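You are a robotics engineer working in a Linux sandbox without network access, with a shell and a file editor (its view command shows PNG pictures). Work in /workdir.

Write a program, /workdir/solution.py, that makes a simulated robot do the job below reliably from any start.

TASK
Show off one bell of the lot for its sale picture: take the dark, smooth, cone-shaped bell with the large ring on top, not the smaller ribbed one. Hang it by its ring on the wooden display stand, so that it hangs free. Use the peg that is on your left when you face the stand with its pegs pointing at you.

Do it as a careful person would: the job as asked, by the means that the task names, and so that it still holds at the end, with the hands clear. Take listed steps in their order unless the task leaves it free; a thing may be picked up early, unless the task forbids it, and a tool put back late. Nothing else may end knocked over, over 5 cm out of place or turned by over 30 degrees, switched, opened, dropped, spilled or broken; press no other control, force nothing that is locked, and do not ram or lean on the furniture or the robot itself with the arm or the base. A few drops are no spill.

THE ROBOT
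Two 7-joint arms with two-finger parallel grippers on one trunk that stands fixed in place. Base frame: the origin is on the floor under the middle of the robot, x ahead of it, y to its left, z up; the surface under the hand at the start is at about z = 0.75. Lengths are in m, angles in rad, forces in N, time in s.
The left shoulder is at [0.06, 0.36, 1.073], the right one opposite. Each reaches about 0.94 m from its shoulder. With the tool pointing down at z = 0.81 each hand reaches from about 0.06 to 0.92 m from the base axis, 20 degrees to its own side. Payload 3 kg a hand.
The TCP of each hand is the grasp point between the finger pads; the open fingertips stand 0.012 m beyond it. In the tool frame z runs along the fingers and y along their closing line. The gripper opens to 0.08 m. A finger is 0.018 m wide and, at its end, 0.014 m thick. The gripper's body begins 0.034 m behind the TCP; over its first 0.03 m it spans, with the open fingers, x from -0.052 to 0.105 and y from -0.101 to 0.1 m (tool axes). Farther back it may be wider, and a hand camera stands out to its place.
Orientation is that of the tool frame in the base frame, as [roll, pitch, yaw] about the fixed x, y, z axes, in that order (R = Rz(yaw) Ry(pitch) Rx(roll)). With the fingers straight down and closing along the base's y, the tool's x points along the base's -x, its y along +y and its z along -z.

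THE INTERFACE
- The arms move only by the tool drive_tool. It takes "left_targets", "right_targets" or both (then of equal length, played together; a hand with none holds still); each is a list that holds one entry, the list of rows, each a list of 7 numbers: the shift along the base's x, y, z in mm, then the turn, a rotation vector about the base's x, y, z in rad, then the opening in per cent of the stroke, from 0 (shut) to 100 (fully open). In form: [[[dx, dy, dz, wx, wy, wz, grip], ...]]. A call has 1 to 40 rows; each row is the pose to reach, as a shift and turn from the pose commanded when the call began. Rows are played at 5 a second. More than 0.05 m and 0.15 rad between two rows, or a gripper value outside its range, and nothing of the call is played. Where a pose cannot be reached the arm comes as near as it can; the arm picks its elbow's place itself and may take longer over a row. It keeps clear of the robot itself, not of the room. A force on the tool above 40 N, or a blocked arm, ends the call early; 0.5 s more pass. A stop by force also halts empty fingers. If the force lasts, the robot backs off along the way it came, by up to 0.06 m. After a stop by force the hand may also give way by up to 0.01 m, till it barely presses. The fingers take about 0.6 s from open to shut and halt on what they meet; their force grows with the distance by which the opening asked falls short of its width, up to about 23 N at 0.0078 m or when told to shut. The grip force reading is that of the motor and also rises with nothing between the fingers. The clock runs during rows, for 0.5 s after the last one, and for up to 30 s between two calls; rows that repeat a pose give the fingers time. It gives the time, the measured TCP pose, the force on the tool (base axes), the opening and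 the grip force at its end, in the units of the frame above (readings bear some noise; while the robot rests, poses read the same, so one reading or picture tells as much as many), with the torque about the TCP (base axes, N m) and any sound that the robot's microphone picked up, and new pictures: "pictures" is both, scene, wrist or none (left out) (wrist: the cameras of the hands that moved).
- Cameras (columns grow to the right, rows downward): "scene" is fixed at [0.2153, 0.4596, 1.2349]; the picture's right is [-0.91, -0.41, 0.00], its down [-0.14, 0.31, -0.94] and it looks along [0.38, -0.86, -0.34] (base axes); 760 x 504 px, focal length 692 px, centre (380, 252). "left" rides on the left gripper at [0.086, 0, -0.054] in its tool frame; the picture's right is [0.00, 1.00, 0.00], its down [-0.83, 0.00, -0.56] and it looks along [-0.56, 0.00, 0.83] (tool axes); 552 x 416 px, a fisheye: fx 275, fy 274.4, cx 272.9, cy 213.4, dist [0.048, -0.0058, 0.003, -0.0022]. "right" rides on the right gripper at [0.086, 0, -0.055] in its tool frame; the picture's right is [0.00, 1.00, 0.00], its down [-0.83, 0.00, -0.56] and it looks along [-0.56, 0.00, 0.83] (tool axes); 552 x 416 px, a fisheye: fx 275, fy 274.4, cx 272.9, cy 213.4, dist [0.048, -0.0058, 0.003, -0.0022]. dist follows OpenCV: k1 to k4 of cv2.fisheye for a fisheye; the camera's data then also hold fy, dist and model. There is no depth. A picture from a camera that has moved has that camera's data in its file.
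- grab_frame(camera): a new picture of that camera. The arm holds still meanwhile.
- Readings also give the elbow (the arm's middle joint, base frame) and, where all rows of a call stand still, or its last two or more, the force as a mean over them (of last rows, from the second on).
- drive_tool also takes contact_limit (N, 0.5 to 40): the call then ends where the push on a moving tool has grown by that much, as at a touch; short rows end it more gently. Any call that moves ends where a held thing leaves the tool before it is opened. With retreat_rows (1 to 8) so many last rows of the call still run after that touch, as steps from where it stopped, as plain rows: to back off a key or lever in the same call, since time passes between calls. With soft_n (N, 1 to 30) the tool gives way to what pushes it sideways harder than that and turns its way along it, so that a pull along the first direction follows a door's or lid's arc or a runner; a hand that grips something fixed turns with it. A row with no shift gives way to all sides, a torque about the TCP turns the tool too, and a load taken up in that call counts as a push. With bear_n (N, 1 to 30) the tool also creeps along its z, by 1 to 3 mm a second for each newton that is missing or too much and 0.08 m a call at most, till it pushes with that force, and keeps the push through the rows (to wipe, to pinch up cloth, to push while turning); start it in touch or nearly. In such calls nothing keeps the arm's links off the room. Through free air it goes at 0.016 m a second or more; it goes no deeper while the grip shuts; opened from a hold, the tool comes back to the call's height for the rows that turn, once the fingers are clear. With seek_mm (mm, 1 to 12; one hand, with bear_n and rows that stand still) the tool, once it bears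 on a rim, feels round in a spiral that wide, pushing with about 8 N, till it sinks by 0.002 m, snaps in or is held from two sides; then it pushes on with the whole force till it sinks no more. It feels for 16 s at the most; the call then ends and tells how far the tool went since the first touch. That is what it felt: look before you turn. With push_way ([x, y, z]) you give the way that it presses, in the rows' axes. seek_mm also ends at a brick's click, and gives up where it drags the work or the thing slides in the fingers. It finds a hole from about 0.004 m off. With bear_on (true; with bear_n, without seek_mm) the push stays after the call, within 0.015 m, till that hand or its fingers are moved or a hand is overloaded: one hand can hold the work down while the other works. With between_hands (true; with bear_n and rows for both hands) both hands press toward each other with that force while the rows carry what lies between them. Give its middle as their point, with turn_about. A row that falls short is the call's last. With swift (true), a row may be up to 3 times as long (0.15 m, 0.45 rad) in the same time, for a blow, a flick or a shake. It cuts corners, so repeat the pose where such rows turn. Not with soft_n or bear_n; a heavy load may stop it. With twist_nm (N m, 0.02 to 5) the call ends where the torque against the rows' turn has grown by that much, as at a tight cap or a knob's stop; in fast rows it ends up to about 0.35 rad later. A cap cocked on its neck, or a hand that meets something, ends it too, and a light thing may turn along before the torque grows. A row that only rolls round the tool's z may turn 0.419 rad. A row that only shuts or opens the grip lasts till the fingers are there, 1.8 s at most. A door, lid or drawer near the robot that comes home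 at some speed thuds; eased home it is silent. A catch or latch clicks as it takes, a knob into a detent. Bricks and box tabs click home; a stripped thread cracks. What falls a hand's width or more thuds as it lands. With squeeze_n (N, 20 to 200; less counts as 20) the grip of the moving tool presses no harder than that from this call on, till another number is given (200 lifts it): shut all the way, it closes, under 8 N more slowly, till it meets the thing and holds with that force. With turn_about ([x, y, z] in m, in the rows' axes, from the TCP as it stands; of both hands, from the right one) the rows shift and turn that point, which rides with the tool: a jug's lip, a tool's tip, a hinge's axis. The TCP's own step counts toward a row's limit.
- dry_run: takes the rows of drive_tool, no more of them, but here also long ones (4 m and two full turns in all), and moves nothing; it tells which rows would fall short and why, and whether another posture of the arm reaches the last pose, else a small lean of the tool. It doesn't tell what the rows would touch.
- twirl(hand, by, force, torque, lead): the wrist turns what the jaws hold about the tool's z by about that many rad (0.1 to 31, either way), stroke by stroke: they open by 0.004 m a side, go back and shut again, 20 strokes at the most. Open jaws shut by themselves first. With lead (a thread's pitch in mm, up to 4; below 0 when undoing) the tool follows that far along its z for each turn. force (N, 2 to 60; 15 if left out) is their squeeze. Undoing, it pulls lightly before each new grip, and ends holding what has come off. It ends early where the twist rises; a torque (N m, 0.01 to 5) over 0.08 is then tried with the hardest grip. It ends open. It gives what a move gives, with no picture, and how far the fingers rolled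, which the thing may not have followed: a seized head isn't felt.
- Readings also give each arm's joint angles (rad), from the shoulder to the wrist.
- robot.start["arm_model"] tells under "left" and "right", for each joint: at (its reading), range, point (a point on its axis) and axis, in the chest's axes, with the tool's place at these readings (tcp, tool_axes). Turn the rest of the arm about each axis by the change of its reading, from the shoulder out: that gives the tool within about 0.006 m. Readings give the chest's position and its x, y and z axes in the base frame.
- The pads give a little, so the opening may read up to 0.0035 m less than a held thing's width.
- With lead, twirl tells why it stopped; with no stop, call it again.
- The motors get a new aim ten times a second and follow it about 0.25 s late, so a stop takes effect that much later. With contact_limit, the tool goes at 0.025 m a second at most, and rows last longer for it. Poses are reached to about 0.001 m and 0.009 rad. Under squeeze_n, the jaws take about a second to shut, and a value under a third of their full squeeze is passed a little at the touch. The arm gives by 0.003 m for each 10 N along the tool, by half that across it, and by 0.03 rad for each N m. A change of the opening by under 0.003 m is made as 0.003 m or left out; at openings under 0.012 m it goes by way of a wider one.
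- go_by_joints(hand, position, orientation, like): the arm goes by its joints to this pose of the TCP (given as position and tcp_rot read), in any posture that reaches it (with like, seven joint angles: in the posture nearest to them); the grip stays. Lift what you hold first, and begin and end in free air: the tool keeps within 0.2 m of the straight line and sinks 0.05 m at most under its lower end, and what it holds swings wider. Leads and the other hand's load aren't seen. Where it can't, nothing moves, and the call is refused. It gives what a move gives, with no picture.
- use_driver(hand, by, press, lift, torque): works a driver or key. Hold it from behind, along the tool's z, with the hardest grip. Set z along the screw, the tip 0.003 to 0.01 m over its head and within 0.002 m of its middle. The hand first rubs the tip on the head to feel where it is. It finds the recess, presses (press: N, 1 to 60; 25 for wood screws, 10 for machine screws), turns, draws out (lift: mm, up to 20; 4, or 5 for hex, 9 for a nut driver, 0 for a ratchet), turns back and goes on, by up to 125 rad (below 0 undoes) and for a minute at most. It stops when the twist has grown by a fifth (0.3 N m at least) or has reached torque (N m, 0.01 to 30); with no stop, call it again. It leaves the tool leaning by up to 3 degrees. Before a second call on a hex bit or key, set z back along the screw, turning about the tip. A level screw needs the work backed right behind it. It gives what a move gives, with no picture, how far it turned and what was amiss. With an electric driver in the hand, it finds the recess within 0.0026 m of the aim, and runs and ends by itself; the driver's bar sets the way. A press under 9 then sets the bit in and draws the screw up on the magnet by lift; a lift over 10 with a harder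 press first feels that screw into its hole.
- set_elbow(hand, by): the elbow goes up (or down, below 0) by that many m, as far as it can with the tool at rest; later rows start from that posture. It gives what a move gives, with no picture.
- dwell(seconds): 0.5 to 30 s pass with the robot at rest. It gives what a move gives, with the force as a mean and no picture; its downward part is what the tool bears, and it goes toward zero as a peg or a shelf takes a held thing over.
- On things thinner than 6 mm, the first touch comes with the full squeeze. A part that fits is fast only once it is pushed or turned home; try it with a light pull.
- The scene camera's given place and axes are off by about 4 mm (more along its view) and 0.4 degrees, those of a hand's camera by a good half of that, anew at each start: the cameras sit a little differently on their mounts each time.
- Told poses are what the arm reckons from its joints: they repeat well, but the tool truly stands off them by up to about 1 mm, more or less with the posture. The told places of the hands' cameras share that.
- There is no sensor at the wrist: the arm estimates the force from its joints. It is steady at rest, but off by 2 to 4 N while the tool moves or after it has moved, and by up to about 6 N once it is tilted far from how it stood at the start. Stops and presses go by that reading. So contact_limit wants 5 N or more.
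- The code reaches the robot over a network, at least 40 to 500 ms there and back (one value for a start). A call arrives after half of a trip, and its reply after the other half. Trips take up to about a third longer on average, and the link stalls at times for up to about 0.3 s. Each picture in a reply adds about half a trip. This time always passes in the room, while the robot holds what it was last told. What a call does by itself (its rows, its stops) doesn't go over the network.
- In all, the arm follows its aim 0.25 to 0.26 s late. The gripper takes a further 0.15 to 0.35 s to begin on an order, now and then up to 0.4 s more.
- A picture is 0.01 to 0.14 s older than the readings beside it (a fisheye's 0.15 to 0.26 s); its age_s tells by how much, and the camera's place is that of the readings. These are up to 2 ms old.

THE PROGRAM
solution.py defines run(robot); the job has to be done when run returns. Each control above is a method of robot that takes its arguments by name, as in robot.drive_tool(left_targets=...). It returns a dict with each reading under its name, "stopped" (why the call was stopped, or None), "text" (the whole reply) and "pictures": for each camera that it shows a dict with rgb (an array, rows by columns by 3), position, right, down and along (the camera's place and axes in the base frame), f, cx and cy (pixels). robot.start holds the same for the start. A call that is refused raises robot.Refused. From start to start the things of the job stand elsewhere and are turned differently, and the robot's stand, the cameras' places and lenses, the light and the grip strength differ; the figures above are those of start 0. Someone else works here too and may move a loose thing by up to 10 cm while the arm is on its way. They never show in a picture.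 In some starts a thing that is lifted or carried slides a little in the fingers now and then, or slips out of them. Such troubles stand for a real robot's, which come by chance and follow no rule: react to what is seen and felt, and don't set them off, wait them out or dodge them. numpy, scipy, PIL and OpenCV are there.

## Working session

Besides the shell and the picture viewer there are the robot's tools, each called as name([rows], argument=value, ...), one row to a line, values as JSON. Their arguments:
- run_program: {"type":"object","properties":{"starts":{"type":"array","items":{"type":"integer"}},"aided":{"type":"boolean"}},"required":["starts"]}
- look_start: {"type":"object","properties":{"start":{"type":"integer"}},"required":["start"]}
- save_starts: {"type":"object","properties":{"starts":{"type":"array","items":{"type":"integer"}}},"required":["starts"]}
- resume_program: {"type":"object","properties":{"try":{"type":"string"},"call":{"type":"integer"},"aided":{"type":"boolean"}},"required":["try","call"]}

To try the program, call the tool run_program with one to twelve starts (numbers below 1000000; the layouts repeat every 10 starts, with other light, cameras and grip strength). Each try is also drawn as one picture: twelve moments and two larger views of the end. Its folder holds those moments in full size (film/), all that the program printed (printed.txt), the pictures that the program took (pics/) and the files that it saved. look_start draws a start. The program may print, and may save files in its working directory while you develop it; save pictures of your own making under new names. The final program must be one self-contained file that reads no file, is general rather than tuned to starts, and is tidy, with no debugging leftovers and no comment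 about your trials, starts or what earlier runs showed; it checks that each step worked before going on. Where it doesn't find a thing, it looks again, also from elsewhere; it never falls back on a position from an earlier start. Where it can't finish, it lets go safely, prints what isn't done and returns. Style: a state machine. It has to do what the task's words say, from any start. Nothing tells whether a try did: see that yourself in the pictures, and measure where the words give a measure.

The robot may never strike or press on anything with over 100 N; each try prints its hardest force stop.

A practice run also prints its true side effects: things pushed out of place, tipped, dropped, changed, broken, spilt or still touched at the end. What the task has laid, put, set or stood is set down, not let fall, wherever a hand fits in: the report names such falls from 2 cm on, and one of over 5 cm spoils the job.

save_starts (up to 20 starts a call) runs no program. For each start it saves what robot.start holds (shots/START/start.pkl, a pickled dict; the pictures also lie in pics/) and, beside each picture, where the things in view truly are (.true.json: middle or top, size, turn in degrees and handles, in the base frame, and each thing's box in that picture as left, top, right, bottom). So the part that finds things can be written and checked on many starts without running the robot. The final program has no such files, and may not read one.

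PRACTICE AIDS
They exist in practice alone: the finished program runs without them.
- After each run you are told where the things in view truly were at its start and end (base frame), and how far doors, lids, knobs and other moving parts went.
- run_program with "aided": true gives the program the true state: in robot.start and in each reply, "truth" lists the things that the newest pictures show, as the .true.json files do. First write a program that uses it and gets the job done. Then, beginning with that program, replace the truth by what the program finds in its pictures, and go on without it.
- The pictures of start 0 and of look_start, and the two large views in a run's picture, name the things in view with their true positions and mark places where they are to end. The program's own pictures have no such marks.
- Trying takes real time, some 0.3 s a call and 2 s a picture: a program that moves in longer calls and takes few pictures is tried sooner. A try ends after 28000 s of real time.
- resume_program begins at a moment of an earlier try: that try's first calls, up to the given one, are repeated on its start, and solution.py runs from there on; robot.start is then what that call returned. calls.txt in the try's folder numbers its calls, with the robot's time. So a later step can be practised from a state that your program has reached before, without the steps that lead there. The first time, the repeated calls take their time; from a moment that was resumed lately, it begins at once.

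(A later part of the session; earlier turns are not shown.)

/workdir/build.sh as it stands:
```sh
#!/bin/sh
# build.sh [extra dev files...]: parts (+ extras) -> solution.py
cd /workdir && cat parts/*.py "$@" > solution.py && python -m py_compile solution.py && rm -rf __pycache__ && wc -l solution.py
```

```bash
cd /workdir && cat parts/70_plan.py
```

```text
# ---------------------------------------------------------------- planning

class Grip(Enum):
    """Ways to take the bell: the opening beforehand, and the least and most width when held."""

    RING_EDGES = 0.036, 0.0105, 0.017     # leaves the hole free
    RING_FACES = 0.026, LEAST_HELD_WIDTH, 0.017
    RIM = 0.046, 0.018, 0.034

    def __init__(self, opening, least, most):
        self.opening, self.least, self.most = opening, least, most


class Goal(Enum):
    """What a grasp is for: the peg, or a clear spot from which a better grasp can be had."""

    HANG, STAND, LIE = auto(), auto(), auto()


Move = namedtuple("Move", "cost tool entry")    # to the pose tool, by way of the pose entry
Grasp = namedtuple("Grasp", "cost arm grip move goal")

PEG_FRONT = -0.036    # depths of the ring along the peg, from its tip
PEG_SEAT = 0.024
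CARRY_STEP = 0.035    # from row to row
CARRY_MARGIN = 0.008  # above the table and all on it
RING_PLAY = BELL.RING_RADIUS - BELL.WIRE_RADIUS - STAND.PEG_RADIUS


def box_points(boxes, spacing, faces=1):
    """Points that lie on at least so many faces of one of the boxes."""
    clouds = []
    for low, high in boxes:
        steps = [np.linspace(a, b, math.ceil((b - a) / spacing) + 1) for a, b in zip(low, high)]
        grid = np.stack(np.meshgrid(*steps), -1).reshape(-1, 3)
        clouds.append(grid[((grid == low) | (grid == high)).sum(1) >= faces])
    return np.vstack(clouds)


@functools.cache
def finger_points(width):
    return box_points(finger_boxes(width), 0.005)


BODY_POINTS = box_points(np.vstack([PALM_BOXES, FITTING_BOXES]), 0.012)
BODY_EDGES = box_points(np.vstack([PALM_BOXES, FITTING_BOXES]), 0.017, faces=2)


def hand_points(width, held=None):
    """Points on the whole hand, and on the bell that it holds."""
    bell = [] if held is None else [held.apply(BELL.points[::23])]
    return np.vstack([BODY_POINTS, finger_points(width)[::3]] + bell)


def square_cost(value, scale):
    return (value / scale) ** 2


def lean_of(tool):
    return math.degrees(angle_between(tool.R[:, 2], -Z))


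def is_upright(bell):
    return bell.R[2, 2] > math.cos(math.radians(40))


def pinch(point, closing, down, pitch, roll, beyond, aside=0.0):
    """The tool pose whose fingertips reach by beyond past point; pitch and roll are in degrees."""
    R = np.array([np.cross(closing, down), closing, down]).T
    R = R @ turn(math.radians(roll) * X) @ turn(math.radians(pitch) * Y)
    return Pose(point + R @ [aside, 0, beyond - FINGERTIP], R)


def ring_pinches(bell):
    """(cost, grip, tool pose) for a standing bell. A rolled finger must stay short of the cone."""
    ring, down = bell.apply(BELL.RING_MIDDLE), -bell.R[:, 2]
    edge_on = [(0, 0.014), (0, 0.009), (12, 0.013), (-12, 0.013), (22, 0.009), (-22, 0.009), (30, 0.007), (-30, 0.007)]
    face_on = [(0, 0.008), (12, 0.007), (-12, 0.007)]
    turns = [(Grip.RING_EDGES, a, square_cost(a, 16), edge_on) for a in (0, -8, 8, -16, 16)]
    turns += [(Grip.RING_FACES, 90 + a, square_cost(a, 70), face_on) for a in range(-60, 61, 15)]
    for (grip, yaw, cost, rolls), flip, pitch in itertools.product(turns, (1, -1), range(-30, 51, 5)):
        closing = flip * bell.R @ turn(math.radians(yaw) * Z) @ Y
        for roll, beyond in rolls:
            extra = square_cost(pitch, 50) + square_cost(roll, 40) + 60 * (0.014 - beyond)
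            yield cost + extra, grip, pinch(ring, closing, down, pitch, roll, beyond)


def leaning_frames(bearing):
    """Tool axes with the fingers leaning far over, most of them along the bearing."""
    ways = bearing + np.radians([0, -15, 15, -30, 30, -50, 50, -80, 80, -130, 130, 180])
    yaws = bearing + np.radians(range(0, 360, 15))
    return [tool_axes(yaw, -lean * turn(way * Z) @ Y)
            for way, lean, yaw in itertools.product(ways, np.radians(range(26, 57, 6)), yaws)]


def tip_pinches(bell, bearing, frames, depths):
    """(cost, grip, tool pose) for a standing bell that only the outer corners of the pads get at.

    The depths are those of the ring's middle within the pads. More depth is
    needed where the ring is met edge-on, or where one finger is lower than the other.
    """
    ring, outward = bell.apply(BELL.RING_MIDDLE), turn(bearing * Z) @ X
    for R in frames:
        edge_on, roll = 1 - (R[:, 1] @ bell.R[:, 0]) ** 2, R[2, 1]
        cost = square_cost(roll, 0.5) + square_cost(angle_between(R[:, 2], -Z), 1.0) + 0.6 * edge_on
        enough = 0.0045 + 0.002 * edge_on ** 2 + 0.01 * roll ** 2
        for depth in depths:
            corner = [math.copysign(FINGER_HALF_WIDTH - depth, R[:, 0] @ outward), 0, FINGERTIP - depth]
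            yield cost + square_cost(max(0, enough - depth), 0.003), Grip.RING_FACES, Pose(ring - R @ corner, R)


def rim_pinch(bell, flip, skew, pitch, beyond, aside):
    """A level pinch across the rim of a lying bell; the more askew, the more it takes of the cone."""
    closing = flip * turn(math.radians(skew) * Z) @ unit(np.cross(Z, bell.R[:, 2]))
    point = bell.apply(BELL.RIM_MIDDLE + abs(skew) / 10000 * Z)
    return pinch(point, closing, -Z, pitch, 0, beyond, aside)


def rim_pinches(bell, skews):
    """(cost, grip, tool pose) for a lying bell."""
    holds = [(0.0115, 0.0), (0.009, 0.0), (0.007, 0.0), (0.007, 0.003), (0.007, -0.003), (0.005, 0.0)]
    for flip, skew, pitch, (beyond, aside) in itertools.product((1, -1), skews, range(-27, 55, 3), holds):
        cost = square_cost(skew, 45) + square_cost(pitch, 120) + square_cost(0.0115 - beyond, 0.008) + 30 * abs(aside)
        yield cost, Grip.RIM, rim_pinch(bell, flip, skew, pitch, beyond, aside)


def face_on(held):
    """How a held bell sits once the fingers have turned its ring flat against them."""
    hole = held.R[:, 0] * math.copysign(1, held.R[1, 0])
    return held.turned(unit(np.cross(hole, Y)) * angle_between(hole, Y), held.apply(BELL.RING_MIDDLE))


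def at_peg(stand, axes, held, depth):
    """The tool pose with these axes that puts the held bell's ring at that depth on the peg."""
    return Pose(stand.apply(STAND.peg_point(depth)) - axes @ held.apply(BELL.RING_MIDDLE), axes)


def cheapest(options, complete):
    """The cheapest of what complete makes of the options; it only adds to their costs, or gives None."""
    best = None
    for option in sorted(options, key=lambda option: option[0]):
        if option[0] >= (best.cost if best else np.inf):
            break
        result = complete(*option)
        if result and (not best or result.cost < best.cost):
            best = result
    return best


def resample(corners, lengths, count):
    """So many evenly spaced points on each of the polylines, whose sides have these lengths."""
    ends = np.cumsum(lengths, axis=1)[:, None]
    passed = ramp(np.linspace(0, 1, count)[:, None] * ends[..., -1:], ends - lengths[:, None], ends + 1e-9)
    return corners[:, :1] + passed @ np.diff(corners, axis=1)


def breed(middle, spread, cost, rounds=36, brood=110):
    """Seek arrays about middle for which cost is low, by varying the best ever less. Gives the best of some rounds."""
    chance = np.random.default_rng(0)
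    best, costs, winners = middle[None], cost(middle[None]), []
    for scale in np.geomspace(1.0, 0.08, rounds):
        change = chance.normal(size=(brood, *middle.shape)) * (chance.random((brood, *middle.shape)) < 0.4)
        young = best[chance.integers(len(best), size=brood)] + scale * spread * change
        best, costs = np.vstack([best, young]), np.r_[costs, cost(young)]
        order = np.argsort(costs)[:brood // 8]
        best, costs = best[order], costs[order]
        winners.append(best[0])
    return winners[:rounds // 3:-4]


class Planner:
    """Chooses grasps, poses and routes that keep the hand and the arm clear of all else."""

    DETOUR_COST = 2.0     # of having to set the bell down and take it again
    LEAST_LINK_GAP = 0.007

    def __init__(self, arms, table):
        self.arms, self.table = arms, table

    def stand_gap(self, points):
        points = self.table.stand.local(points)
        gaps, near = np.ones(points.shape[:-1]), np.hypot(points[..., 0], points[..., 1]) < 0.17
        gaps[near] = distance_to_boxes(points[near], STAND.SOLIDS)
        return gaps.min(-1)

    def crowding(self, tool, width):
        """A cost for how near the hand comes to things; infinite where it would run into one."""
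        body, fingers = tool.apply(BODY_POINTS), tool.apply(finger_points(width))
        if self.table.above(body, 0).min() < 0 or body[:, 2].min() < TABLE_Z + 0.004:
            return np.inf
        brushing = np.mean(self.table.above(fingers, 0) < 0)
        if brushing > 0.2 or fingers[:, 2].min() < TABLE_Z + 0.0015:
            return np.inf
        body_gap = self.stand_gap(body)
        if body_gap < 0.005 or self.stand_gap(fingers) < 0.0015:
            return np.inf
        near = sum(ramp(self.table.above(body, aside).min(), 0.012, 0) for aside in (0.008, 0.012, 0.016))
        grazing = ramp(self.table.above(body, 0.004).min(), 0.005, -0.003)
        return 25 * brushing + 0.2 * near + 2.5 * grazing + square_cost(max(0, 0.016 - body_gap), 0.01)

    def link_gap(self, arm, joints):
        """How near the arm's links come to anything in each of these postures."""
        balls = arm.links(joints.reshape(-1, 7))
        below = np.minimum(self.table.above(balls, arm.LINK_RADIUS) + 0.01, balls[..., 2] - TABLE_Z).min(1)
        return np.minimum(self.stand_gap(balls), below).reshape(joints.shape[:-1]) - arm.LINK_RADIUS

    def reachable(self, arm, options):
        """The options that are of finite cost, and whose tool pose the arm reaches with its links clear."""
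        options = [option for option in options if option[0] < np.inf]
        if not options:
            return []
        joints, reached = arm.solve([option[-1] for option in options])
        return list(itertools.compress(options, reached & (self.link_gap(arm, joints) > self.LEAST_LINK_GAP)))

    def passage(self, arm, corners, width):
        """The cost of the tightest place as the hand goes from corner to corner, and from the last one up."""
        corners = corners + [corners[-1].shifted(max(0, FREE_Z - corners[-1].p[2]) * Z)]
        path = corners[:1] + polyline(corners, 0.02)
        cost = max(self.crowding(pose, width) for pose in path)
        if cost == np.inf:
            return cost
        joints, reached = arm.solve(path)
        gap = self.link_gap(arm, joints).min()
        return cost + ramp(gap, 0.025, 0.005) if reached.all() and gap > self.LEAST_LINK_GAP else np.inf

    def way_in(self, arm, cost, tool, width):
        """A Move down to tool with the fingers at width, or None; cost covers the pose itself."""
        closing, back, best = tool.R[:, 1], -tool.R[:, 2], None
        for way in (0.07 * unit(Z - closing[2] * closing), 0.07 * back, 0.15 * back):
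            extra = self.passage(arm, [tool, tool.shifted(way)], width) - self.crowding(tool, width)
            if cost + extra < (best.cost if best else np.inf):
                best = Move(cost + extra, tool, tool.shifted(way))
            if extra < 0.1:
                break
        return best

    def grasp(self, bell, shunned):
        """The best Grasp of the bell by either arm, or None; it keeps off the shunned tool poses."""
        if not is_upright(bell):
            righting = [(cost + self.resting(tool.inverse() @ bell, grip, Goal.STAND)[0], grip, tool)
                        for cost, grip, tool in rim_pinches(bell, [0]) if tool.R[:, 2] @ bell.R[:, 2] < 0.05]
            return self.best_of(bell, shunned, righting, Goal.STAND, rim_pinches(bell, range(-42, 43, 14)), Goal.LIE)
        pinches = list(ring_pinches(bell))
        in_sight = [(cost, grip, tool) for cost, grip, tool in pinches
                    if grip is Grip.RING_EDGES and tool.R[:, 0] @ bell.R[:, 2] < 0.52]
        best = self.best_of(bell, shunned, in_sight, Goal.HANG, pinches, Goal.STAND)
        if best is None or best.cost > 4.5:
            best = min(filter(None, (best, self.tip_grasp(bell, shunned))), key=lambda grasp: grasp.cost, default=None)
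        return best

    def tip_grasp(self, bell, shunned):
        """The best Grasp with the tips of a strongly leaning hand, sought in ever finer steps; or None."""
        bearing = min(self.arms, key=lambda arm: arm.span(bell.p)).bearing(bell.p)
        frames, depths = leaning_frames(bearing), (0.006, 0.003, 0.0, -0.002, -0.004)
        for step in (0.06, 0.04, 0.02, 0):
            best = self.best_of(bell, shunned, [], Goal.HANG, tip_pinches(bell, bearing, frames, depths), Goal.STAND)
            if best is None:
                break
            frames = turn(step * np.array(list(itertools.product(range(-2, 3), repeat=3)))) @ best.move.tool.R
            depths = np.arange(0.007, -0.0045, -0.001)
        return best

    def best_of(self, bell, shunned, direct, direct_goal, detours, detour_goal):
        """The best Grasp by one of the pinches that lead straight on, or by one of those that need a detour."""
        ways = {direct_goal: direct, detour_goal: [(cost + self.DETOUR_COST, *rest) for cost, *rest in detours]}
        options = []
        for goal, pinches in ways.items():
            for cost, grip, tool in pinches:
                failures = sum(np.abs(tool.p - other.p).max() < 0.015 and np.abs(tool.R - other.R).max() < 0.2
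                               for other in shunned)
                options.append((cost + failures + self.crowding(tool, grip.opening), grip, goal, tool))
        sequels = {}

        def complete(cost, arm, grip, goal, tool):
            move, held = self.way_in(arm, cost, tool, grip.opening), tool.inverse() @ bell
            held = face_on(held) if grip is Grip.RING_FACES else held
            key = arm, goal, tuple(np.round(held.R[:, 2], 2))
            if move and key not in sequels:
                sequels[key] = self.hang(arm, held) if goal is Goal.HANG else self.set_down(arm, held, grip, tool, goal)
            if not (move and sequels[key]):
                return None
            roll = np.ptp(arm.solve([tool, sequels[key].tool])[0][:, 6])
            return Grasp(move.cost + (goal is Goal.HANG) * (sequels[key].cost + 0.1 * roll), arm, grip, move, goal)

        return cheapest([(cost + arm.effort(bell.p), arm, *rest)
                         for arm in self.arms for cost, *rest in self.reachable(arm, options)], complete)

    def hang(self, arm, held):
        """A Move that threads the held bell onto the peg and can be left upward, or None."""
        stand, options = self.table.stand, []
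        for side, tilt, swing, roll in itertools.product((1, -1), (0, -12, 12, -24, 24), (0, -15, 15), (0, -12, 12)):
            bell = stand.R @ turn(np.radians([tilt, roll, swing])) @ turn(side * math.pi / 2 * Z)
            tool = at_peg(stand, bell @ held.R.T, held, PEG_SEAT)
            camera_behind = tool.R[:, 0] @ stand.R[:, 1] > 0
            cost = square_cost(tilt, 35) + square_cost(swing, 15) + square_cost(roll, 25) + 0.5 * camera_behind
            cost += square_cost(lean_of(tool), 90) + self.crowding(tool.shifted(-0.003 * Z), Grip.RING_EDGES.opening)
            options.append((cost, tool))

        def complete(cost, tool):
            front = at_peg(stand, tool.R, held, PEG_FRONT)
            cost += max(self.passage(arm, [tool], Grip.RING_EDGES.opening), self.passage(arm, [tool, front], 0.014))
            return Move(cost, tool, front) if cost < np.inf else None

        return cheapest(self.reachable(arm, options), complete)

    @staticmethod
    def resting(held, grip, goal):
        """A cost, and the tool pose that sets the held bell down at the origin as the goal asks.

        Where the hand is in the way of standing it up fully, the bell is let go
        leaning a little, and rights itself.
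        """
        if goal is Goal.STAND:
            hinge, aim = unit(np.cross(held.R.T @ -Z, Z)), 0
            frames = [turn(tilt * hinge) @ held.R.T for tilt in np.radians(np.arange(0, 39, 2))]
        else:
            aim = BELL.LYING_TILT
            frames = [tool_axes(0, pitch * Y) for pitch in np.radians(np.arange(-30, 61, 3))]
        best = np.inf, None
        for R in frames:
            bell = Pose(R=R) @ held
            bell_low = bell.p[2] + (BELL.points @ bell.R[2]).min()
            low = min(bell_low - 0.0005, (finger_points(grip.opening) @ R[2]).min() - 0.002,
                      (BODY_POINTS @ R[2]).min() - 0.0045)
            cost = square_cost(angle_between(bell.R[:, 2], Z) - aim, 0.8) + square_cost(bell_low - low, 0.006)
            if bell_low - low < 0.005 and cost < best[0]:
                best = cost, Pose([-bell.p[0], -bell.p[1], -low], R)
        return best

    def clear_spots(self, arm, near):
        """Roomy places in easy reach with nothing tall on the way to them, with their costs; the best first."""
        spots, room = self.table.grid[::8, ::8].reshape(-1, 3), self.table.room[::8, ::8].ravel()
        room = np.minimum(room, distance_to_boxes(self.table.stand.local(spots), STAND.BOXES) - 0.06)
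        peg = self.table.stand.apply(STAND.PEG_TIP)
        hanger = min(self.arms, key=lambda other: other.span(peg))
        cost = 0.5 * np.linalg.norm(spots - near, axis=1) + ramp(room, 0.13, 0.03)
        cost += self.table.at(self.table.covered, spots)
        ways = np.linspace(near, spots, 24)[4:] * [1, 1, 0] + TABLE_Z * Z
        cost += 0.5 * ramp(-self.table.above(ways, 0.08, everything=True).min(0), 0.05, 0.15)
        for user in (arm, hanger):
            cost += 10 * np.maximum(0, np.abs(user.span(spots) - 0.55) - 0.14)
        order = [k for k in np.argsort(cost) if room[k] > 0.04]
        return [(cost[k], spots[k]) for k in order[:12]]

    def set_down(self, arm, held, grip, tool, goal):
        """A Move from tool that leaves the held bell standing or lying on a clear spot, or None."""
        rest = self.resting(held, grip, goal)[1]
        if rest is None:
            return None
        unturned = yaw_and_lean(tool.R)[0] - yaw_and_lean(rest.R)[0]
        options = []
        for cost, spot in self.clear_spots(arm, tool.p):
            for spin in np.radians(np.arange(-150, 181, 30)):
                pose = Pose(spot, turn((unturned + spin) * Z)) @ rest
                options.append((cost + 0.05 * abs(spin) + self.crowding(pose, grip.opening), pose))

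        def complete(cost, pose):
            useful = goal is Goal.STAND or self.can_be_righted(pose @ held)
            return self.way_in(arm, cost, pose, grip.opening) if useful else None

        return cheapest(self.reachable(arm, options), complete)

    def can_be_righted(self, bell):
        """Whether a hand can get at a lying bell from the side of its mouth."""
        tools = rim_pinch(bell, 1, 0, 45, 0.007, 0), rim_pinch(bell, -1, 0, -24, 0.007, 0)
        return any(self.passage(arm, [tool], Grip.RIM.opening) < 0.5 for arm in self.arms for tool in tools)

    def clear_height(self, tool, points, margin, aside):
        """The least height of the tool at which the points clear all within aside of them by the margin."""
        return tool.p[2] + margin - self.table.above(tool.apply(points), aside, everything=True).min()

    def hover_height(self, arm, tool):
        """The least height at which the hand and the arm can stay over a place."""
        height = self.clear_height(tool, hand_points(arm.opening), 0.025, 0.02)
        for height in np.arange(max(height, tool.p[2]), FREE_Z, 0.02):
            if self.link_gap(arm, arm.solve([Pose([*tool.p[:2], height], tool.R)])[0]).min() > 0.02:
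                return height
        return FREE_Z

    def under_stand(self, tool, points):
        """Whether the bar or a peg is in the way of rising straight up."""
        return min(self.stand_gap(tool.apply(points) + rise * Z) for rise in np.arange(0.005, 0.2, 0.005)) < 0.003

    def can_follow(self, arm, path, gap=LEAST_LINK_GAP):
        """Whether the arm, from the posture that it has, keeps its links clear along the path."""
        places, frames = places_and_frames(path)
        joints, strain = arm.predict(places[None], frames[None], 12, 0.01)
        least = min(gap, self.link_gap(arm, arm.joints) - 0.002)
        return strain[0] == 0 and self.link_gap(arm, joints).min() > least

    @staticmethod
    def plain_tracks(start, goal, spin):
        """Ways from start to goal: straight, or bent in the middle."""
        direct = line(start, goal, 0.02, spin)
        yield [start] + direct
        for aside, angle in itertools.product((0.08, 0.18), np.radians(np.arange(0, 360, 45))):
            via = direct[(len(direct) - 1) // 2].shifted(aside * turn(angle * Z) @ X)
            yield [start] + line(start, via, 0.02, spin / 2) + line(via, goal, 0.02, spin / 2)

    def fall_harm(self, arm, places, heights, tilts):
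        """How bad it would be if the bell fell from these heights, with its axis so far off the vertical.

        It is worse near things, near the table's edge and at the end of the arm's reach.
        """
        room, inland = self.table.at(self.table.room, places), self.table.at(self.table.inland, places)
        bounce = ramp(heights, 0.005, 0.06) * (0.3 + ramp(room / (0.03 + heights), 1, 0))
        harm = 0.12 + bounce + 0.2 * ramp(tilts, 0.1, 0.9) ** 2
        return harm * (1 + 3 * ramp(arm.span(places), 0.7, 0.85)) + 3 * ramp(inland / (0.05 + heights), 1, 0)

    def low_tracks(self, arm, goal, held, spin):
        """Ways on which a fall of the held bell would do least harm, found by breeding their corners.

        A corner holds the tool's place, its yaw and its lean.
        """
        start = arm.pose
        bell = held.apply(BELL.points[::47])
        rig = np.float32(np.vstack([bell, box_points(finger_boxes(arm.opening), 0.03), BODY_EDGES]))

        def harm(corners):
            rows = np.linalg.norm(np.diff(corners, axis=1) / np.repeat([CARRY_STEP, TURN_STEP], 3), axis=2)
            track = resample(corners, rows, 61)
            places, frames = track[..., :3], tool_axes(track[..., 3], track[..., [4, 5, 5]] * [1, 1, 0])
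            points = np.float32(places[:, :, None]) + rig @ np.float32(frames).swapaxes(2, 3)
            clear = np.hstack([self.table.above(points[:, :3], 0.004, everything=True).min(2),
                               self.table.above(points[:, 3:], 0.012, everything=True).min(2)])
            lift = np.maximum(0, CARRY_MARGIN - clear)
            lift[:, [0, -1]] = 0
            places[..., 2] += lift
            rows = np.hypot(rows.sum(1, keepdims=True) / 60, np.diff(lift) / CARRY_STEP)
            harms = self.fall_harm(arm, points[:, :, 0], lift + points[:, :, :len(bell), 2].min(2) - TABLE_Z,
                                   np.arccos(np.clip(frames[..., 2, :] @ held.R[:, 2], -1, 1)))
            joints, strain = arm.predict(places[:, 3::3], frames[:, 3::3], 2, 0.08)
            strain += 10 * np.maximum(0, 0.02 - self.link_gap(arm, joints)).sum(1)
            return (rows * (harms[:, 1:] + harms[:, :-1]) / 2).sum(1) + 20 * strain

        (yaw, lean), last_lean = yaw_and_lean(start.R), yaw_and_lean(goal.R)[1]
        straight = np.linspace(np.r_[start.p, yaw, lean[:2]], np.r_[goal.p, yaw + spin, last_lean[:2]], 7)
        straight[1:-1, 2] = start.p[2]
        freedom = [0, 0.5, 0.8, 1, 1, 0.7, 0]
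        spread = np.outer(freedom, [0.1, 0.1, 0.02, 0.8, 0.25, 0.25])
        bend = np.outer(freedom, np.r_[0.2 * unit(np.cross(goal.p - start.p, Z)), 0, 0, 0])
        for side in (0, 1, -1):
            for corners in breed(straight + side * bend, spread, harm):
                poses = [Pose(corner[:3], tool_axes(corner[3], [*corner[4:], 0])) for corner in corners]
                yield [start] + [pose for a, b, angle in zip(poses, poses[1:], np.diff(corners[:, 3]))
                                 for pose in line(a, b, 0.012, angle)]

    def route(self, arm, goal, held=None):
        """Poses that take the hand over all things to goal, or None.

        A held bell is kept low and away from other things, so that a fall does little harm.
        """
        start, carrying = arm.pose, held is not None
        points = hand_points(arm.opening, held)
        spin = wrap(yaw_and_lean(goal.R)[0] - yaw_and_lean(start.R)[0], arm.spin_to(goal))
        tracks = [*self.plain_tracks(start, goal, spin), *(self.low_tracks(arm, goal, held, spin) if carrying else ())]
        routes = []
        for track in tracks:
            margins = [(CARRY_MARGIN, min(0.004 * k, 0.008)) if carrying else (0.02, 0.016) for k in range(len(track))]
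            need = [self.clear_height(pose, points, *margin) for pose, margin in zip(track, margins)]
            need = np.maximum(ndimage.maximum_filter1d(need, 3), [pose.p[2] for pose in track])
            if need.max() > FREE_Z + 0.1:
                continue
            steps = np.arange(len(track))
            heights = (need - 0.025 * np.abs(steps - steps[:, None])).max(1)
            for extra in (0, 0.03, 0.08):
                path = [start] + [Pose([*pose.p[:2], z + extra], pose.R) for pose, z in zip(track, heights)] + [goal]
                routes.append((self.route_cost(arm, path, held) + 30 * extra, path))
        for _, path in sorted(routes, key=lambda route: route[0]):
            path = respaced(path, CARRY_STEP if carrying else 0.04)
            if self.can_follow(arm, path):
                return path
        return None

    def route_cost(self, arm, path, held):
        rows = rows_between(path, CARRY_STEP)
        if held is None:
            return 0.03 * rows.sum()
        bells = np.array([(pose @ held).apply(BELL.points[::23]) for pose in path])
        tilts = np.array([angle_between(pose.R @ held.R[:, 2], Z) for pose in path])
        harms = self.fall_harm(arm, bells.mean(1), np.maximum(0, bells[..., 2].min(1) - TABLE_Z), tilts)
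        return rows @ (harms[1:] + harms[:-1]) / 2
```

```bash
cd /workdir && cat parts/20_shapes.py parts/50_map.py; ls dev; cat dev/sub.py
```

```text
# ------------------------------------------------------------------ shapes

class Shape:
    """A solid given by grids of surface points with normals, of which outlines are taken."""

    def __init__(self, patches, spacing):
        """patches: (part number, points, normals). Outline points lie about spacing apart."""
        points, normals, parts, links = [], [], [], []
        for part, grid, grid_normals in patches:
            index = sum(map(len, points)) + np.arange(grid.size // 3).reshape(grid.shape[:2])
            links += [np.stack(pair, -1).reshape(-1, 2)
                      for pair in ((index[:-1], index[1:]), (index[:, :-1], index[:, 1:]))]
            points.append(grid.reshape(-1, 3))
            normals.append(np.broadcast_to(grid_normals, grid.shape).reshape(-1, 3))
            parts.append(np.full(index.size, part))
        self.points, self.normals, self.parts, self.links = map(np.concatenate, (points, normals, parts, links))
        keys = np.c_[np.floor(self.points / spacing), np.round(self.normals * 0.8), self.parts]
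        self.cells = np.unique(keys.astype(int), axis=0, return_inverse=True)[1].ravel()

    def outline(self, eye, gap):
        """Points, outward normals and part numbers of the outline seen from eye.

        A point counts only where the background shows at gap outside it.
        """
        slant = np.einsum("ij,ij->i", self.points - eye, self.normals)
        links = self.links[slant[self.links[:, 0]] * slant[self.links[:, 1]] < 0]
        a, b = links[np.unique(self.cells[links[:, 0]], return_index=True)[1]].T
        share = (slant[a] / (slant[a] - slant[b]))[:, None]
        points = self.points[a] + share * (self.points[b] - self.points[a])
        normals = unit(self.normals[a] + share * (self.normals[b] - self.normals[a]))
        clear = ~self.blocks(eye, points + gap * normals)
        return points[clear], normals[clear], self.parts[a][clear]


class Bell(Shape):
    """Origin in the middle of the mouth, z toward the ring, x through the ring's hole."""

    CONE, RING, HOLE = range(3)
    HEIGHTS = np.array([0, 0.5, 1.5, 3, 6, 9, 12, 16, 20, 25, 29, 33]) / 1000
    RADII = np.array([13.6, 14.2, 14.5, 14.4, 13.2, 11.2, 9.2, 7.0, 5.3, 3.7, 2.6, 1.6]) / 1000
    RING_MIDDLE = np.array([0, 0, 0.0396])
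    RING_RADIUS = 0.0060
    WIRE_RADIUS = 0.0013
    RIM_MIDDLE = np.array([0, 0, 0.002])
    BODY_MIDDLE = np.array([0, 0, 0.009])
    LYING_TILT = math.radians(107)

    def __init__(self):
        profile = PchipInterpolator(self.HEIGHTS, self.RADII)
        z = np.r_[np.linspace(0, 0.006, 8, endpoint=False), np.linspace(0.006, self.HEIGHTS[-1], 20)]
        lip = np.linspace(-1.55, -math.atan(profile(0, 1)), 3, endpoint=False)
        rise = np.r_[lip, -np.arctan(profile(z, 1))][:, None, None]
        z = np.r_[np.zeros_like(lip), z][:, None, None]
        a = np.linspace(0, 2 * math.pi, 57)[:, None]
        out = np.cos(a) * X + np.sin(a) * Y
        patches = [(self.CONE, profile(z) * out + z * Z, np.cos(rise) * out + np.sin(rise) * Z)]
        out = np.cos(a[::2]) * Y + np.sin(a[::2]) * Z
        half = np.linspace(-1.5, 1.5, 7)[:, None, None]
        for part, side in ((self.RING, 1), (self.HOLE, -1)):
            normals = side * np.cos(half) * out + np.sin(half) * X
            patches.append((part, self.RING_MIDDLE + self.RING_RADIUS * out + self.WIRE_RADIUS * normals, normals))
        super().__init__(patches, 0.0016)

    def distance(self, points):
        """Approximate signed distance to the bell."""
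        x, y, z = np.moveaxis(points, -1, 0)
        side = 0.9 * (np.hypot(x, y) - np.interp(z, self.HEIGHTS, self.RADII))
        cone = np.maximum(side, np.maximum(-z, z - self.HEIGHTS[-1]))
        ring = np.hypot(np.hypot(y, z - self.RING_MIDDLE[2]) - self.RING_RADIUS, x) - self.WIRE_RADIUS
        return np.minimum(cone, ring)

    def blocks(self, eye, targets):
        """Which lines of sight from eye through the targets meet the bell."""
        rays = unit(targets - eye)
        steps = (rays @ (0.02 * Z - eye))[:, None] + np.arange(-0.027, 0.0271, 0.0018)
        return (self.distance(eye + steps[..., None] * rays[:, None]) < 0).any(1)

    def placements(self, spot, tilt, headings, rolls):
        """Poses with the body over spot and the lowest point at its height, for so many headings and rolls."""
        for heading, roll in itertools.product(range(headings), range(rolls)):
            R = turn(2 * math.pi * heading / headings * Z) @ turn(tilt * Y) @ turn(math.pi * roll / rolls * Z)
            yield Pose(spot - R @ self.BODY_MIDDLE * [1, 1, 0] - (self.points @ R[2]).min() * Z, R)


class Stand(Shape):
    """Origin under the middle of the base, x along the bar; the pegs point along -y."""

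    BASE, POST, BAR = range(3)
    BOXES = np.array([[[-0.080, -0.050, 0.000], [0.080, 0.050, 0.017]],
                      [[-0.008, 0.023, 0.017], [0.008, 0.037, 0.178]],
                      [[-0.080, 0.023, 0.178], [0.080, 0.037, 0.198]]])
    BEVEL = 0.0028
    # Who faces the pegs looks along +y, and so has -x on the left.
    PEG_ROOT = np.array([-0.050, 0.0230, 0.1872])
    PEG_TIP = np.array([-0.050, -0.0263, 0.1922])
    PEG_RADIUS = 0.0011
    PEG_BOXES = np.array([[[x - 0.002, -0.027, 0.185], [x + 0.002, 0.023, 0.194]] for x in (-0.05, 0.05)])
    SOLIDS = np.vstack([BOXES, PEG_BOXES])

    def __init__(self):
        patches = []
        arc = np.linspace(0, math.pi / 2, 5)[:, None, None]
        for part, (low, high) in enumerate(self.BOXES):
            middle, half = (low + high) / 2, (high - low) / 2 - self.BEVEL
            for k, si, sj in itertools.product(range(3), (-1, 1), (-1, 1)):
                along, a, b = np.roll(np.eye(3), -k, axis=0)
                steps = np.linspace(-1, 1, int(half[k] / 0.002) + 2)[:, None] * half[k] * along
                normals = np.cos(arc) * si * a + np.sin(arc) * sj * b
                patches.append((part, middle + half * (si * a + sj * b) + steps + self.BEVEL * normals, normals))
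        super().__init__(patches, 0.004)

    def blocks(self, eye, targets):
        """Which lines of sight from eye through the targets meet the stand."""
        return rays_hit_boxes(eye, targets - eye, self.BOXES + [[0.001], [-0.001]])

    def peg_point(self, depth):
        """The point of the left peg's axis at that depth from its tip toward the bar."""
        return self.PEG_TIP + np.multiply.outer(depth, unit(self.PEG_ROOT - self.PEG_TIP))


BELL = Bell()
STAND = Stand()


def finger_boxes(width):
    """Both fingers as boxes in the tool frame."""
    boxes = []
    for half_x, inner, outer, low, high in ((FINGER_HALF_WIDTH, 0.0, 0.015, -0.008, FINGERTIP),
                                            (0.010, 0.006, 0.021, -0.020, -0.008),
                                            (0.011, 0.002, 0.027, -0.034, -0.020)):
        for side in (-1, 1):
            y = sorted([side * (width / 2 + inner), side * (width / 2 + outer)])
            boxes.append([[-half_x, y[0], low], [half_x, y[1], high]])
    return np.array(boxes)


PALM_BOXES = np.array([[[-0.018, -0.101, -0.056], [0.018, 0.101, -0.034]],
                       [[-0.027, -0.103, -0.102], [0.027, 0.103, -0.056]]])
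FITTING_BOXES = np.array([[[-0.052, -0.017, -0.092], [-0.027, 0.017, -0.049]],     # box on the back
                          [[0.027, -0.007, -0.092], [0.072, 0.007, -0.064]],       # camera strut
                          [[0.072, -0.014, -0.082], [0.109, 0.014, -0.044]],       # camera
                          [[-0.045, -0.045, -0.160], [0.045, 0.045, -0.102]],      # flange
                          [[0.000, -0.030, -0.140], [0.065, 0.030, -0.102]]])


# -------------------------------------------------------------- height map

class TableMap:
    """The height of all that stands on the table but the stand and the bell.

    Space is free where a view looks through it onto the white table.
    """

    CELL = 0.004
    LAYERS = np.arange(0.003, 0.24, 0.005)
    VOTES = 9       # only so many of the newest views count, since things may be moved
    SLACK = 0.0032  # how far from a thing's outline a line of sight must pass
    WALL = 10.0

    def __init__(self, views, stand, bell=None):
        self.stand = stand
        self.grid = table_grid(self.CELL) + TABLE_Z * Z
        bare = mean_over_views(views, [view.bare > 0 for view in views], self.grid, 0.0) > 0.55
        self.top = self.table_area(bare)
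        rim = self.grid[self.top & ~ndimage.binary_erosion(self.top)]
        self.on_table = ndimage.binary_erosion(self.top, disc(4))
        heights = self.carve([(view, self.table_in_view(view, rim)) for view in views[::-1]], bell)
        self.room = ndimage.distance_transform_edt(self.on_table & bare & (heights == 0)) * self.CELL
        self.inland = ndimage.distance_transform_edt(self.on_table) * self.CELL
        self.covered = self.faint_patches(views)
        heights[~self.on_table & (self.grid[..., 0] > rim[:, 0].mean())] = self.LAYERS[-1]
        heights[self.grid[..., 0] > rim[:, 0].max() - 0.01] = self.WALL
        self.clutter = np.float32(np.where(heights > 0, TABLE_Z + heights, 0))
        self.skyline = np.float32(TABLE_Z + heights)
        inside = stand.local(self.grid)[..., :2]
        for low, high in STAND.SOLIDS:
            under = ((inside > low[:2] - self.CELL) & (inside < high[:2] + self.CELL)).all(-1)
            self.skyline[under] = np.maximum(self.skyline[under], TABLE_Z + high[2])
        self.grown = {}

    @staticmethod
    def table_area(bare):
        """The cells within the hull of the largest white area."""
        regions, _ = ndimage.label(ndimage.binary_opening(bare, disc(2)))
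        largest = regions == 1 + np.bincount(regions[regions > 0] - 1).argmax()
        hull = cv2.convexHull(np.argwhere(largest)[:, ::-1].astype(np.int32))
        return cv2.fillConvexPoly(np.zeros(bare.shape, np.uint8), hull, 1) > 0

    @staticmethod
    def table_in_view(view, rim):
        """The pixels whose lines of sight end on the table."""
        middle = rim.mean(0)
        rim = rim[np.argsort(np.arctan2(*(rim - middle).T[:2]))]
        mask = cv2.fillPoly(np.zeros(view.usable.shape, np.uint8), [view.project(rim).astype(np.int32)], 1)
        return view.usable & (mask > 0)

    def faint_patches(self, views):
        """Cells on or near flat things such as clear bags, round which the views agree on a step in brightness."""
        total, count = 0, 1
        for view in views:
            pixels = view.project(self.grid)
            shown = view.lookup(view.usable, pixels)
            shade = cv2.GaussianBlur(view.lookup(view.grey, pixels), (0, 0), 1.0)
            total, count = total + shown * np.clip(np.gradient(shade), -0.015, 0.015), count + shown
        outlines = np.uint8((np.linalg.norm(total / count, axis=0) > 0.007) & (self.inland > 0.02))
        enclosed = np.uint8(ndimage.binary_fill_holes(cv2.dilate(outlines, disc(4))))
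        return cv2.dilate(cv2.erode(enclosed, disc(16)), disc(17))

    def solid(self, points, evidence, bell):
        """Which of the points no view shows to be free."""
        left, votes = np.arange(len(points)), np.zeros(len(points), int)
        for view, on_table in evidence:
            pixels = view.project(points[left])
            counts = view.lookup(on_table, pixels) & (votes[left] < self.VOTES)
            votes[left] += counts
            pixel = np.linalg.norm(points[left] - view.camera.p, axis=1) / view.focal[0]
            left = left[~(counts & ((view.lookup(view.bare, pixels) - 0.5) * pixel > self.SLACK))]
        left = left[distance_to_boxes(self.stand.local(points[left]), STAND.SOLIDS) > 0.009]
        if bell is not None:
            left = left[BELL.distance(bell.local(points[left])) > 0.006]
        solid = np.zeros(len(points), bool)
        solid[left] = True
        return solid

    def carve(self, evidence, bell):
        """Heights of the solid columns, with what overhangs beside them."""
        footed = np.zeros_like(self.on_table)
        footed[self.on_table] = self.solid(self.grid[self.on_table] + self.LAYERS[0] * Z, evidence, bell)
        near = ndimage.binary_dilation(footed, disc(4)) & self.on_table
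        voxels = self.grid[near][:, None] + self.LAYERS[:, None] * Z
        solid = self.solid(voxels.reshape(-1, 3), evidence, bell).reshape(voxels.shape[:2])
        stacked = np.zeros(near.shape, np.float32)
        bridged = footed[near][:, None] & ndimage.maximum_filter1d(solid, 5)
        stacked[near] = ((np.logical_and.accumulate(bridged, 1) & solid) * self.LAYERS).max(1)
        solid &= self.LAYERS <= cv2.dilate(stacked, disc(4))[near][:, None]
        heights = np.zeros(near.shape)
        heights[near] = (solid * (self.LAYERS + 0.002)).max(1)
        return heights

    def at(self, image, points):
        """The values of a per-cell image under the points."""
        rows, columns = (np.int32(np.clip((points[..., k] - float(WORK_LO[k])) / self.CELL, 0, image.shape[k] - 1))
                         for k in (0, 1))
        return image.take(rows * image.shape[1] + columns)

    def above(self, points, aside, everything=False):
        """How high each point is above the clutter within aside of it, or above the stand and the table too."""
        key = round(aside / self.CELL), everything
        if key not in self.grown:
            self.grown[key] = cv2.dilate(self.skyline if everything else self.clutter, disc(key[0]))
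        return points[..., 2] - self.at(self.grown[key], points)


base.py
cam.py
cut.py
exp_elbow.py
exp_flip.py
exp_grip.py
exp_hang.py
exp_reach.py
exp_slip.py
exp_survey.py
good_029.py
hooks.py
mc.py
mc2.py
mc4.py
mkmap.py
mkresume.py
mont.py
moved.py
moves.py
pinchlab.py
resume.py
sl.sh
story.py
sub.py
summ.py
threadpics.py
trace.py
util.py
def sub(f,a,b):
    f='/workdir/parts/'+[n for n in __import__('os').listdir('/workdir/parts') if n.startswith(f)][0]
    s=open(f).read(); assert s.count(a)==1,(f,a,s.count(a)); open(f,'w').write(s.replace(a,b))
def between(f,a,b,new):
    f='/workdir/parts/'+[n for n in __import__('os').listdir('/workdir/parts') if n.startswith(f)][0]
    s=open(f).read(); assert s.count(a)==1,(f,a,s.count(a)); i=s.index(a); j=s.index(b,i+1) if b else len(s)
    open(f,'w').write(s[:i]+new+s[j:])
```

```bash
cd /workdir && ./build.sh && diff solution.py dev/good_029.py && echo same; cat dev/hooks.py dev/trace.py dev/resume.py dev/mkresume.py; cat /tmp/c1.py; ls runs | tail -30
```

```text
1913 solution.py
same


# ===== dev hooks (not part of the final program) =====
import pickle as _pickle, time as _time
_LOG=[]
def log(*a):
    with open('log.txt','a') as f: print(*a,file=f)
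class _Rec:
    def __init__(s,r): s._r=r; s.start=r.start; s.Refused=r.Refused; s.n=0; s.calls=[('start',{},s._strip(r.start))]; s.truth={}; s._t(r.start)
    def _t(s,rep):
        for t in rep.get('truth',[]) or []: s.truth[t['name']]=t
    def _strip(s,rep):
        d=dict(rep); d['pictures']={k:{a:b for a,b in v.items() if a!='rgb'} for k,v in (rep.get('pictures') or {}).items()}; return d
    def __getattr__(s,name):
        def f(**kw):
            s.n+=1
            try: rep=getattr(s._r,name)(**kw)
            except s._r.Refused as e:
                s.calls.append((name,kw,('refused',str(e)))); log('  [%d] REFUSED'%s.n,name,e); raise
            s.calls.append((name,kw,s._strip(rep))); s._t(rep)
            if rep.get('stopped'): log('  [%d] STOP'%s.n,rep['stopped'])
            return rep
        return f
_run=run
def run(robot):
    global REC
    REC=_Rec(robot); np.set_printoptions(precision=4,suppress=True,linewidth=200)
    try: _run(REC)
    finally: _pickle.dump(REC.calls,open('calls.pkl','wb'))


# ===== dev trace =====
def _d(p): return '%s tilt %.0f'%(np.round(p.p*1000,1),math.degrees(angle_between(p.R[:,2],Z)))
def _tr():
    t=REC.truth.get('ring top bell'); return '' if not t else 'TRUE %s y%.0f t%s'%(t['centre'],t['yaw'],t.get('tilt'))
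def _wrap(cls,name,after):
    f=getattr(cls,name) if isinstance(cls,type) else cls[name]
    def w(*a,**k):
        t0=_time.process_time()
        try: r=f(*a,**k)
        except Exception as e:
            log('[%d] %s raised %s: %s'%(REC.n,name,type(e).__name__,e)); raise
        m=after(r,*a,**k)
        if m: log('[%d] %s %s (%.1fs)'%(REC.n,name,m,_time.process_time()-t0))
        return r
    if isinstance(cls,type): setattr(cls,name,w)
    else: cls[name]=w
for _n in 'survey search plan take carry thread release verify set_down recover'.split():
    _wrap(Job,_n,lambda r,s: '==> %s t=%.0f %s w=%.4f %s'%(r.name,s.arm.readings['time_s'],s.arm.side,s.arm.width,_tr()))
_wrap(Job,'setback',lambda r,s,t,st: t)
_wrap(Job,'finish',lambda r,s,d: 'DONE' if d else 'NOT DONE '+s.trouble)
_wrap(Job,'calibrate',lambda r,s: '%s stand %s mount %s'%(s.arm.side,_d(s.stand),np.round(s.arm.mount*1000,1)))
_wrap(Job,'inspect',lambda r,s,sp: 'spot %s -> '%np.round(sp[:2],3)+('None' if r is None else _d(r)))
_wrap(Arm,'untwist',lambda r,s: s.side)
_wrap(globals(),'propped_bell_at',lambda r,*a: '%.2f %s'%(bell_score(r),_d(r.pose)))
def _g(r,s,bell,sh=()):
    if not r: return 'None'
    t=r.move.tool; u=-t.R[2]
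    return '%s %s %s cost %.2f pick %.2f pitch %.0f roll %.0f yaw %.0f in %s'%(r.arm.side,r.grip.name,r.goal.name,r.cost,r.move.cost,np.degrees(np.arctan2(u[0],u[2])),np.degrees(np.arcsin(u[1])),np.degrees(yaw_and_lean(t.R)[0]),np.round(r.move.entry.p-t.p,2))
_wrap(Planner,'grasp',_g)
def _h(r,s):
    h=s.held; m=s.peg_miss(s.arm.pose@h)
    return 'good=%s ring %s rim %s axis %s hole %s w %.4f'%(r[1],np.round(h.apply(BELL.RING_MIDDLE)*1000,1),np.round(h.apply(BELL.RIM_MIDDLE)*1000,1),np.round(h.R[:,2],2),np.round(h.R[:,0],2),s.arm.width)+(' peg %.1f %s'%(m[0]*1000,np.round(m[1]*1000,1)) if np.linalg.norm(m[1])<.02 else '')
_wrap(Job,'check_hold',_h)
_wrap(Job,'stand_in',lambda r,s,v: 'None' if r is None else ('' if np.linalg.norm(r.apply(STAND.PEG_TIP)-s.stand.apply(STAND.PEG_TIP))<.0007 else 'peg moved %s'%np.round((r.apply(STAND.PEG_TIP)-s.stand.apply(STAND.PEG_TIP))*1000,1)))
_wrap(Job,'hanging_bell',lambda r,s,v: '' if r is None else '%.2f %s depth %.1f miss %s'%(held_score(r),np.round(r.support,2),s.peg_miss(r.pose)[0]*1000,np.round(s.peg_miss(r.pose)[1]*1000,1)))

def _r(r,s,arm,goal,held=None):
    if held is None: return '' if r else 'None'
    if not r: return 'None (held)'
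    return 'held: %d rows, bell low mm %s'%(len(r),' '.join('%.0f'%(((p@held).apply(BELL.points[::23])[:,2].min()-TABLE_Z)*1000) for p in r[::2]))
_wrap(Planner,'route',_r)
def _p(s,rows,**o):
    try: return _play(s,rows,**o)
    except Dropped:
        log('  dropped near',np.round(s.pose.p,3),'w',s.width); raise
_play=Arm.play; Arm.play=_p

_FIRST={'stopped': None, 'time_s': 0.0, 'left_position': [0.4755, 0.222, 1.0811], 'left_tcp_rot': [-3.141, -0.002, 3.14], 'left_force': [0.0, 0.0, 0.0], 'left_wrist_torque': [0.0, 0.0, 0.0], 'left_grip_width': 0.08, 'left_grip_force': 0.1, 'left_joint angles': [0.168, -0.34, 0.143, 2.403, 0.054, 1.077, 0.274], 'left_elbow': [0.0301, 0.3528, 1.398], 'right_position': [0.6132, -0.1891, 1.09], 'right_tcp_rot': [-3.142, 0.0, -3.142], 'right_force': [0.0, 0.0, 0.0], 'right_wrist_torque': [0.0, 0.0, 0.0], 'right_grip_width': 0.08, 'right_grip_force': 0.0, 'right_joint angles': [0.216, 0.08, 0.086, 1.918, -0.007, 1.143, 0.304], 'right_elbow': [0.163, -0.33, 1.381], 'chest position': [0.0, 0.0001, 1.0731], 'chest axes': [[1.0, 0.0, 0.0], [0.0, 1.0, 0.0], [0.0, 0.0, 1.0]], 'arm_model': {'left': {'at': [0.16685, -0.34069, 0.14347, 2.40402, 0.05445, 1.07704, 0.27471], 'range': [[-2.86234, 2.86234], [-1.72788, 1.72788], [-2.86234, 2.86234], [0.10472, 3.03687], [-2.86234, 2.86234], [-0.57596, 3.12414], [-3.64774, 2.07694]], 'point': [[0.06, 0.36, 0.0], [0.06, 0.36, 0.0], [-0.0441, 0.3775, 0.2978], [0.0298, 0.3531, 0.3251], [0.3913, 0.246, 0.2151], [0.3913, 0.246, 0.2151], [0.4758, 0.222, 0.108]], 'axis': [[0.0, 0.0, -1.0], [0.166, 0.9861, 0.0], [0.3295, -0.0555, -0.9425], [0.2972, 0.9536, 0.0478], [-0.8465, 0.24, 0.4752], [0.2728, 0.9621, -0.0001], [0.0014, -0.0003, 1.0]], 'slides': [False, False, False, False, False, False, False], 'tcp': [0.4757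, 0.222, 0.008], 'tool_axes': [[-1.0, 0.0016, 0.0014], [0.0016, 1.0, 0.0003], [-0.0014, 0.0003, -1.0]]}, 'right': {'at': [0.21607, 0.08063, 0.0857, 1.91881, -0.00663, 1.14267, 0.30369], 'range': [[-2.86234, 2.86234], [-1.72788, 1.72788], [-2.86234, 2.86234], [0.10472, 3.03687], [-2.86234, 2.86234], [-0.57596, 3.12414], [-3.64774, 2.07694]], 'point': [[0.06, -0.36, 0.0], [0.06, -0.36, 0.0], [0.0848, -0.3545, 0.315], [0.1633, -0.3301, 0.3084], [0.5294, -0.2156, 0.2239], [0.5294, -0.2156, 0.2239], [0.6134, -0.1891, 0.1169]], 'axis': [[0.0, 0.0, 1.0], [-0.2144, 0.9767, 0.0], [0.0786, 0.0173, 0.9968], [-0.297, 0.9549, 0.0069], [0.8678, 0.2729, -0.4153], [-0.2996, 0.9541, 0.0009], [-0.0005, 0.0008, -1.0]], 'slides': [False, False, False, False, False, False, False], 'tcp': [0.6133, -0.1891, 0.0169], 'tool_axes': [[-1.0, -0.0006, 0.0005], [-0.0006, 1.0, 0.0008], [-0.0005, 0.0008, -1.0]]}}}
_init=Job.__init__
def _init2(s,robot):
    now=robot.start; robot.start=_FIRST; _init(s,robot); s.arm.readings.update(now)
    for a in s.arms: a.opening=round(a.width,3)
Job.__init__=_init2
"""mkresume.py RUN: dev/resume.py, which gives the program that try's first readings"""
import sys,pickle
R=dict(pickle.load(open(f'/workdir/runs/{sys.argv[1]}/calls.pkl','rb'))[0][2]); R.pop('pictures'); R.pop('truth',None); R.pop('text',None)
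open('/workdir/dev/resume.py','w').write(f'''
_FIRST={R!r}
_init=Job.__init__
def _init2(s,robot):
    now=robot.start; robot.start=_FIRST; _init(s,robot); s.arm.readings.update(now)
    for a in s.arms: a.opening=round(a.width,3)
Job.__init__=_init2
''')
import pickle,glob,re,numpy as np
from scipy.spatial.transform import Rotation as Ro
H=[]
for d in sorted(glob.glob('/workdir/runs/02[3-7]_start*'))+sorted(glob.glob('/workdir/runs/03[03]_start*')):
    L=open(d+'/log.txt').read()
    m=re.findall(r'\[(\d+)\] check_hold good=True ring \[(.*?)\].*?axis \[(.*?)\] hole \[(.*?)\].*peg (\S+) \[(.*?)\]',L)
    m=[x for x in m if 5<float(x[4])<15]
    if not m: continue
    n=int(m[-1][0]); C=pickle.load(open(d+'/calls.pkl','rb'))
    T={t['name']:t for t in C[n][2].get('truth',[]) or []}
    b=T.get('ring top bell'); tr=''
    if b:
        tr='true ring z-peg %.1f tilt %s'%(1000*(b['centre'][2]+0.0159*np.cos(np.radians(b['tilt']))-(0.9422-0.101*float(m[-1][4])/1000)),b['tilt'])
    h=re.findall(r'hanging_bell .*miss \[(.*?)\]',L)
    hz=float(h[-1].split()[2]) if h else np.nan; H.append(hz)
    print(d.split('/')[-1],'ring',m[-1][1],'hole',m[-1][3],'miss',m[-1][5],tr,'hang',hz)
print(np.nanmedian(H))
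029_start108
029_start109
030_start106
031_start106
032_start106
033_start110
033_start111
033_start112
033_start113
033_start114
033_start115
033_start116
033_start117
033_start118
033_start119
034_start120
034_start121
034_start122
034_start123
034_start124
034_start125
034_start126
034_start127
034_start128
034_start129
035_start126
036_start126
038_start126
039_start126
040_start126
```

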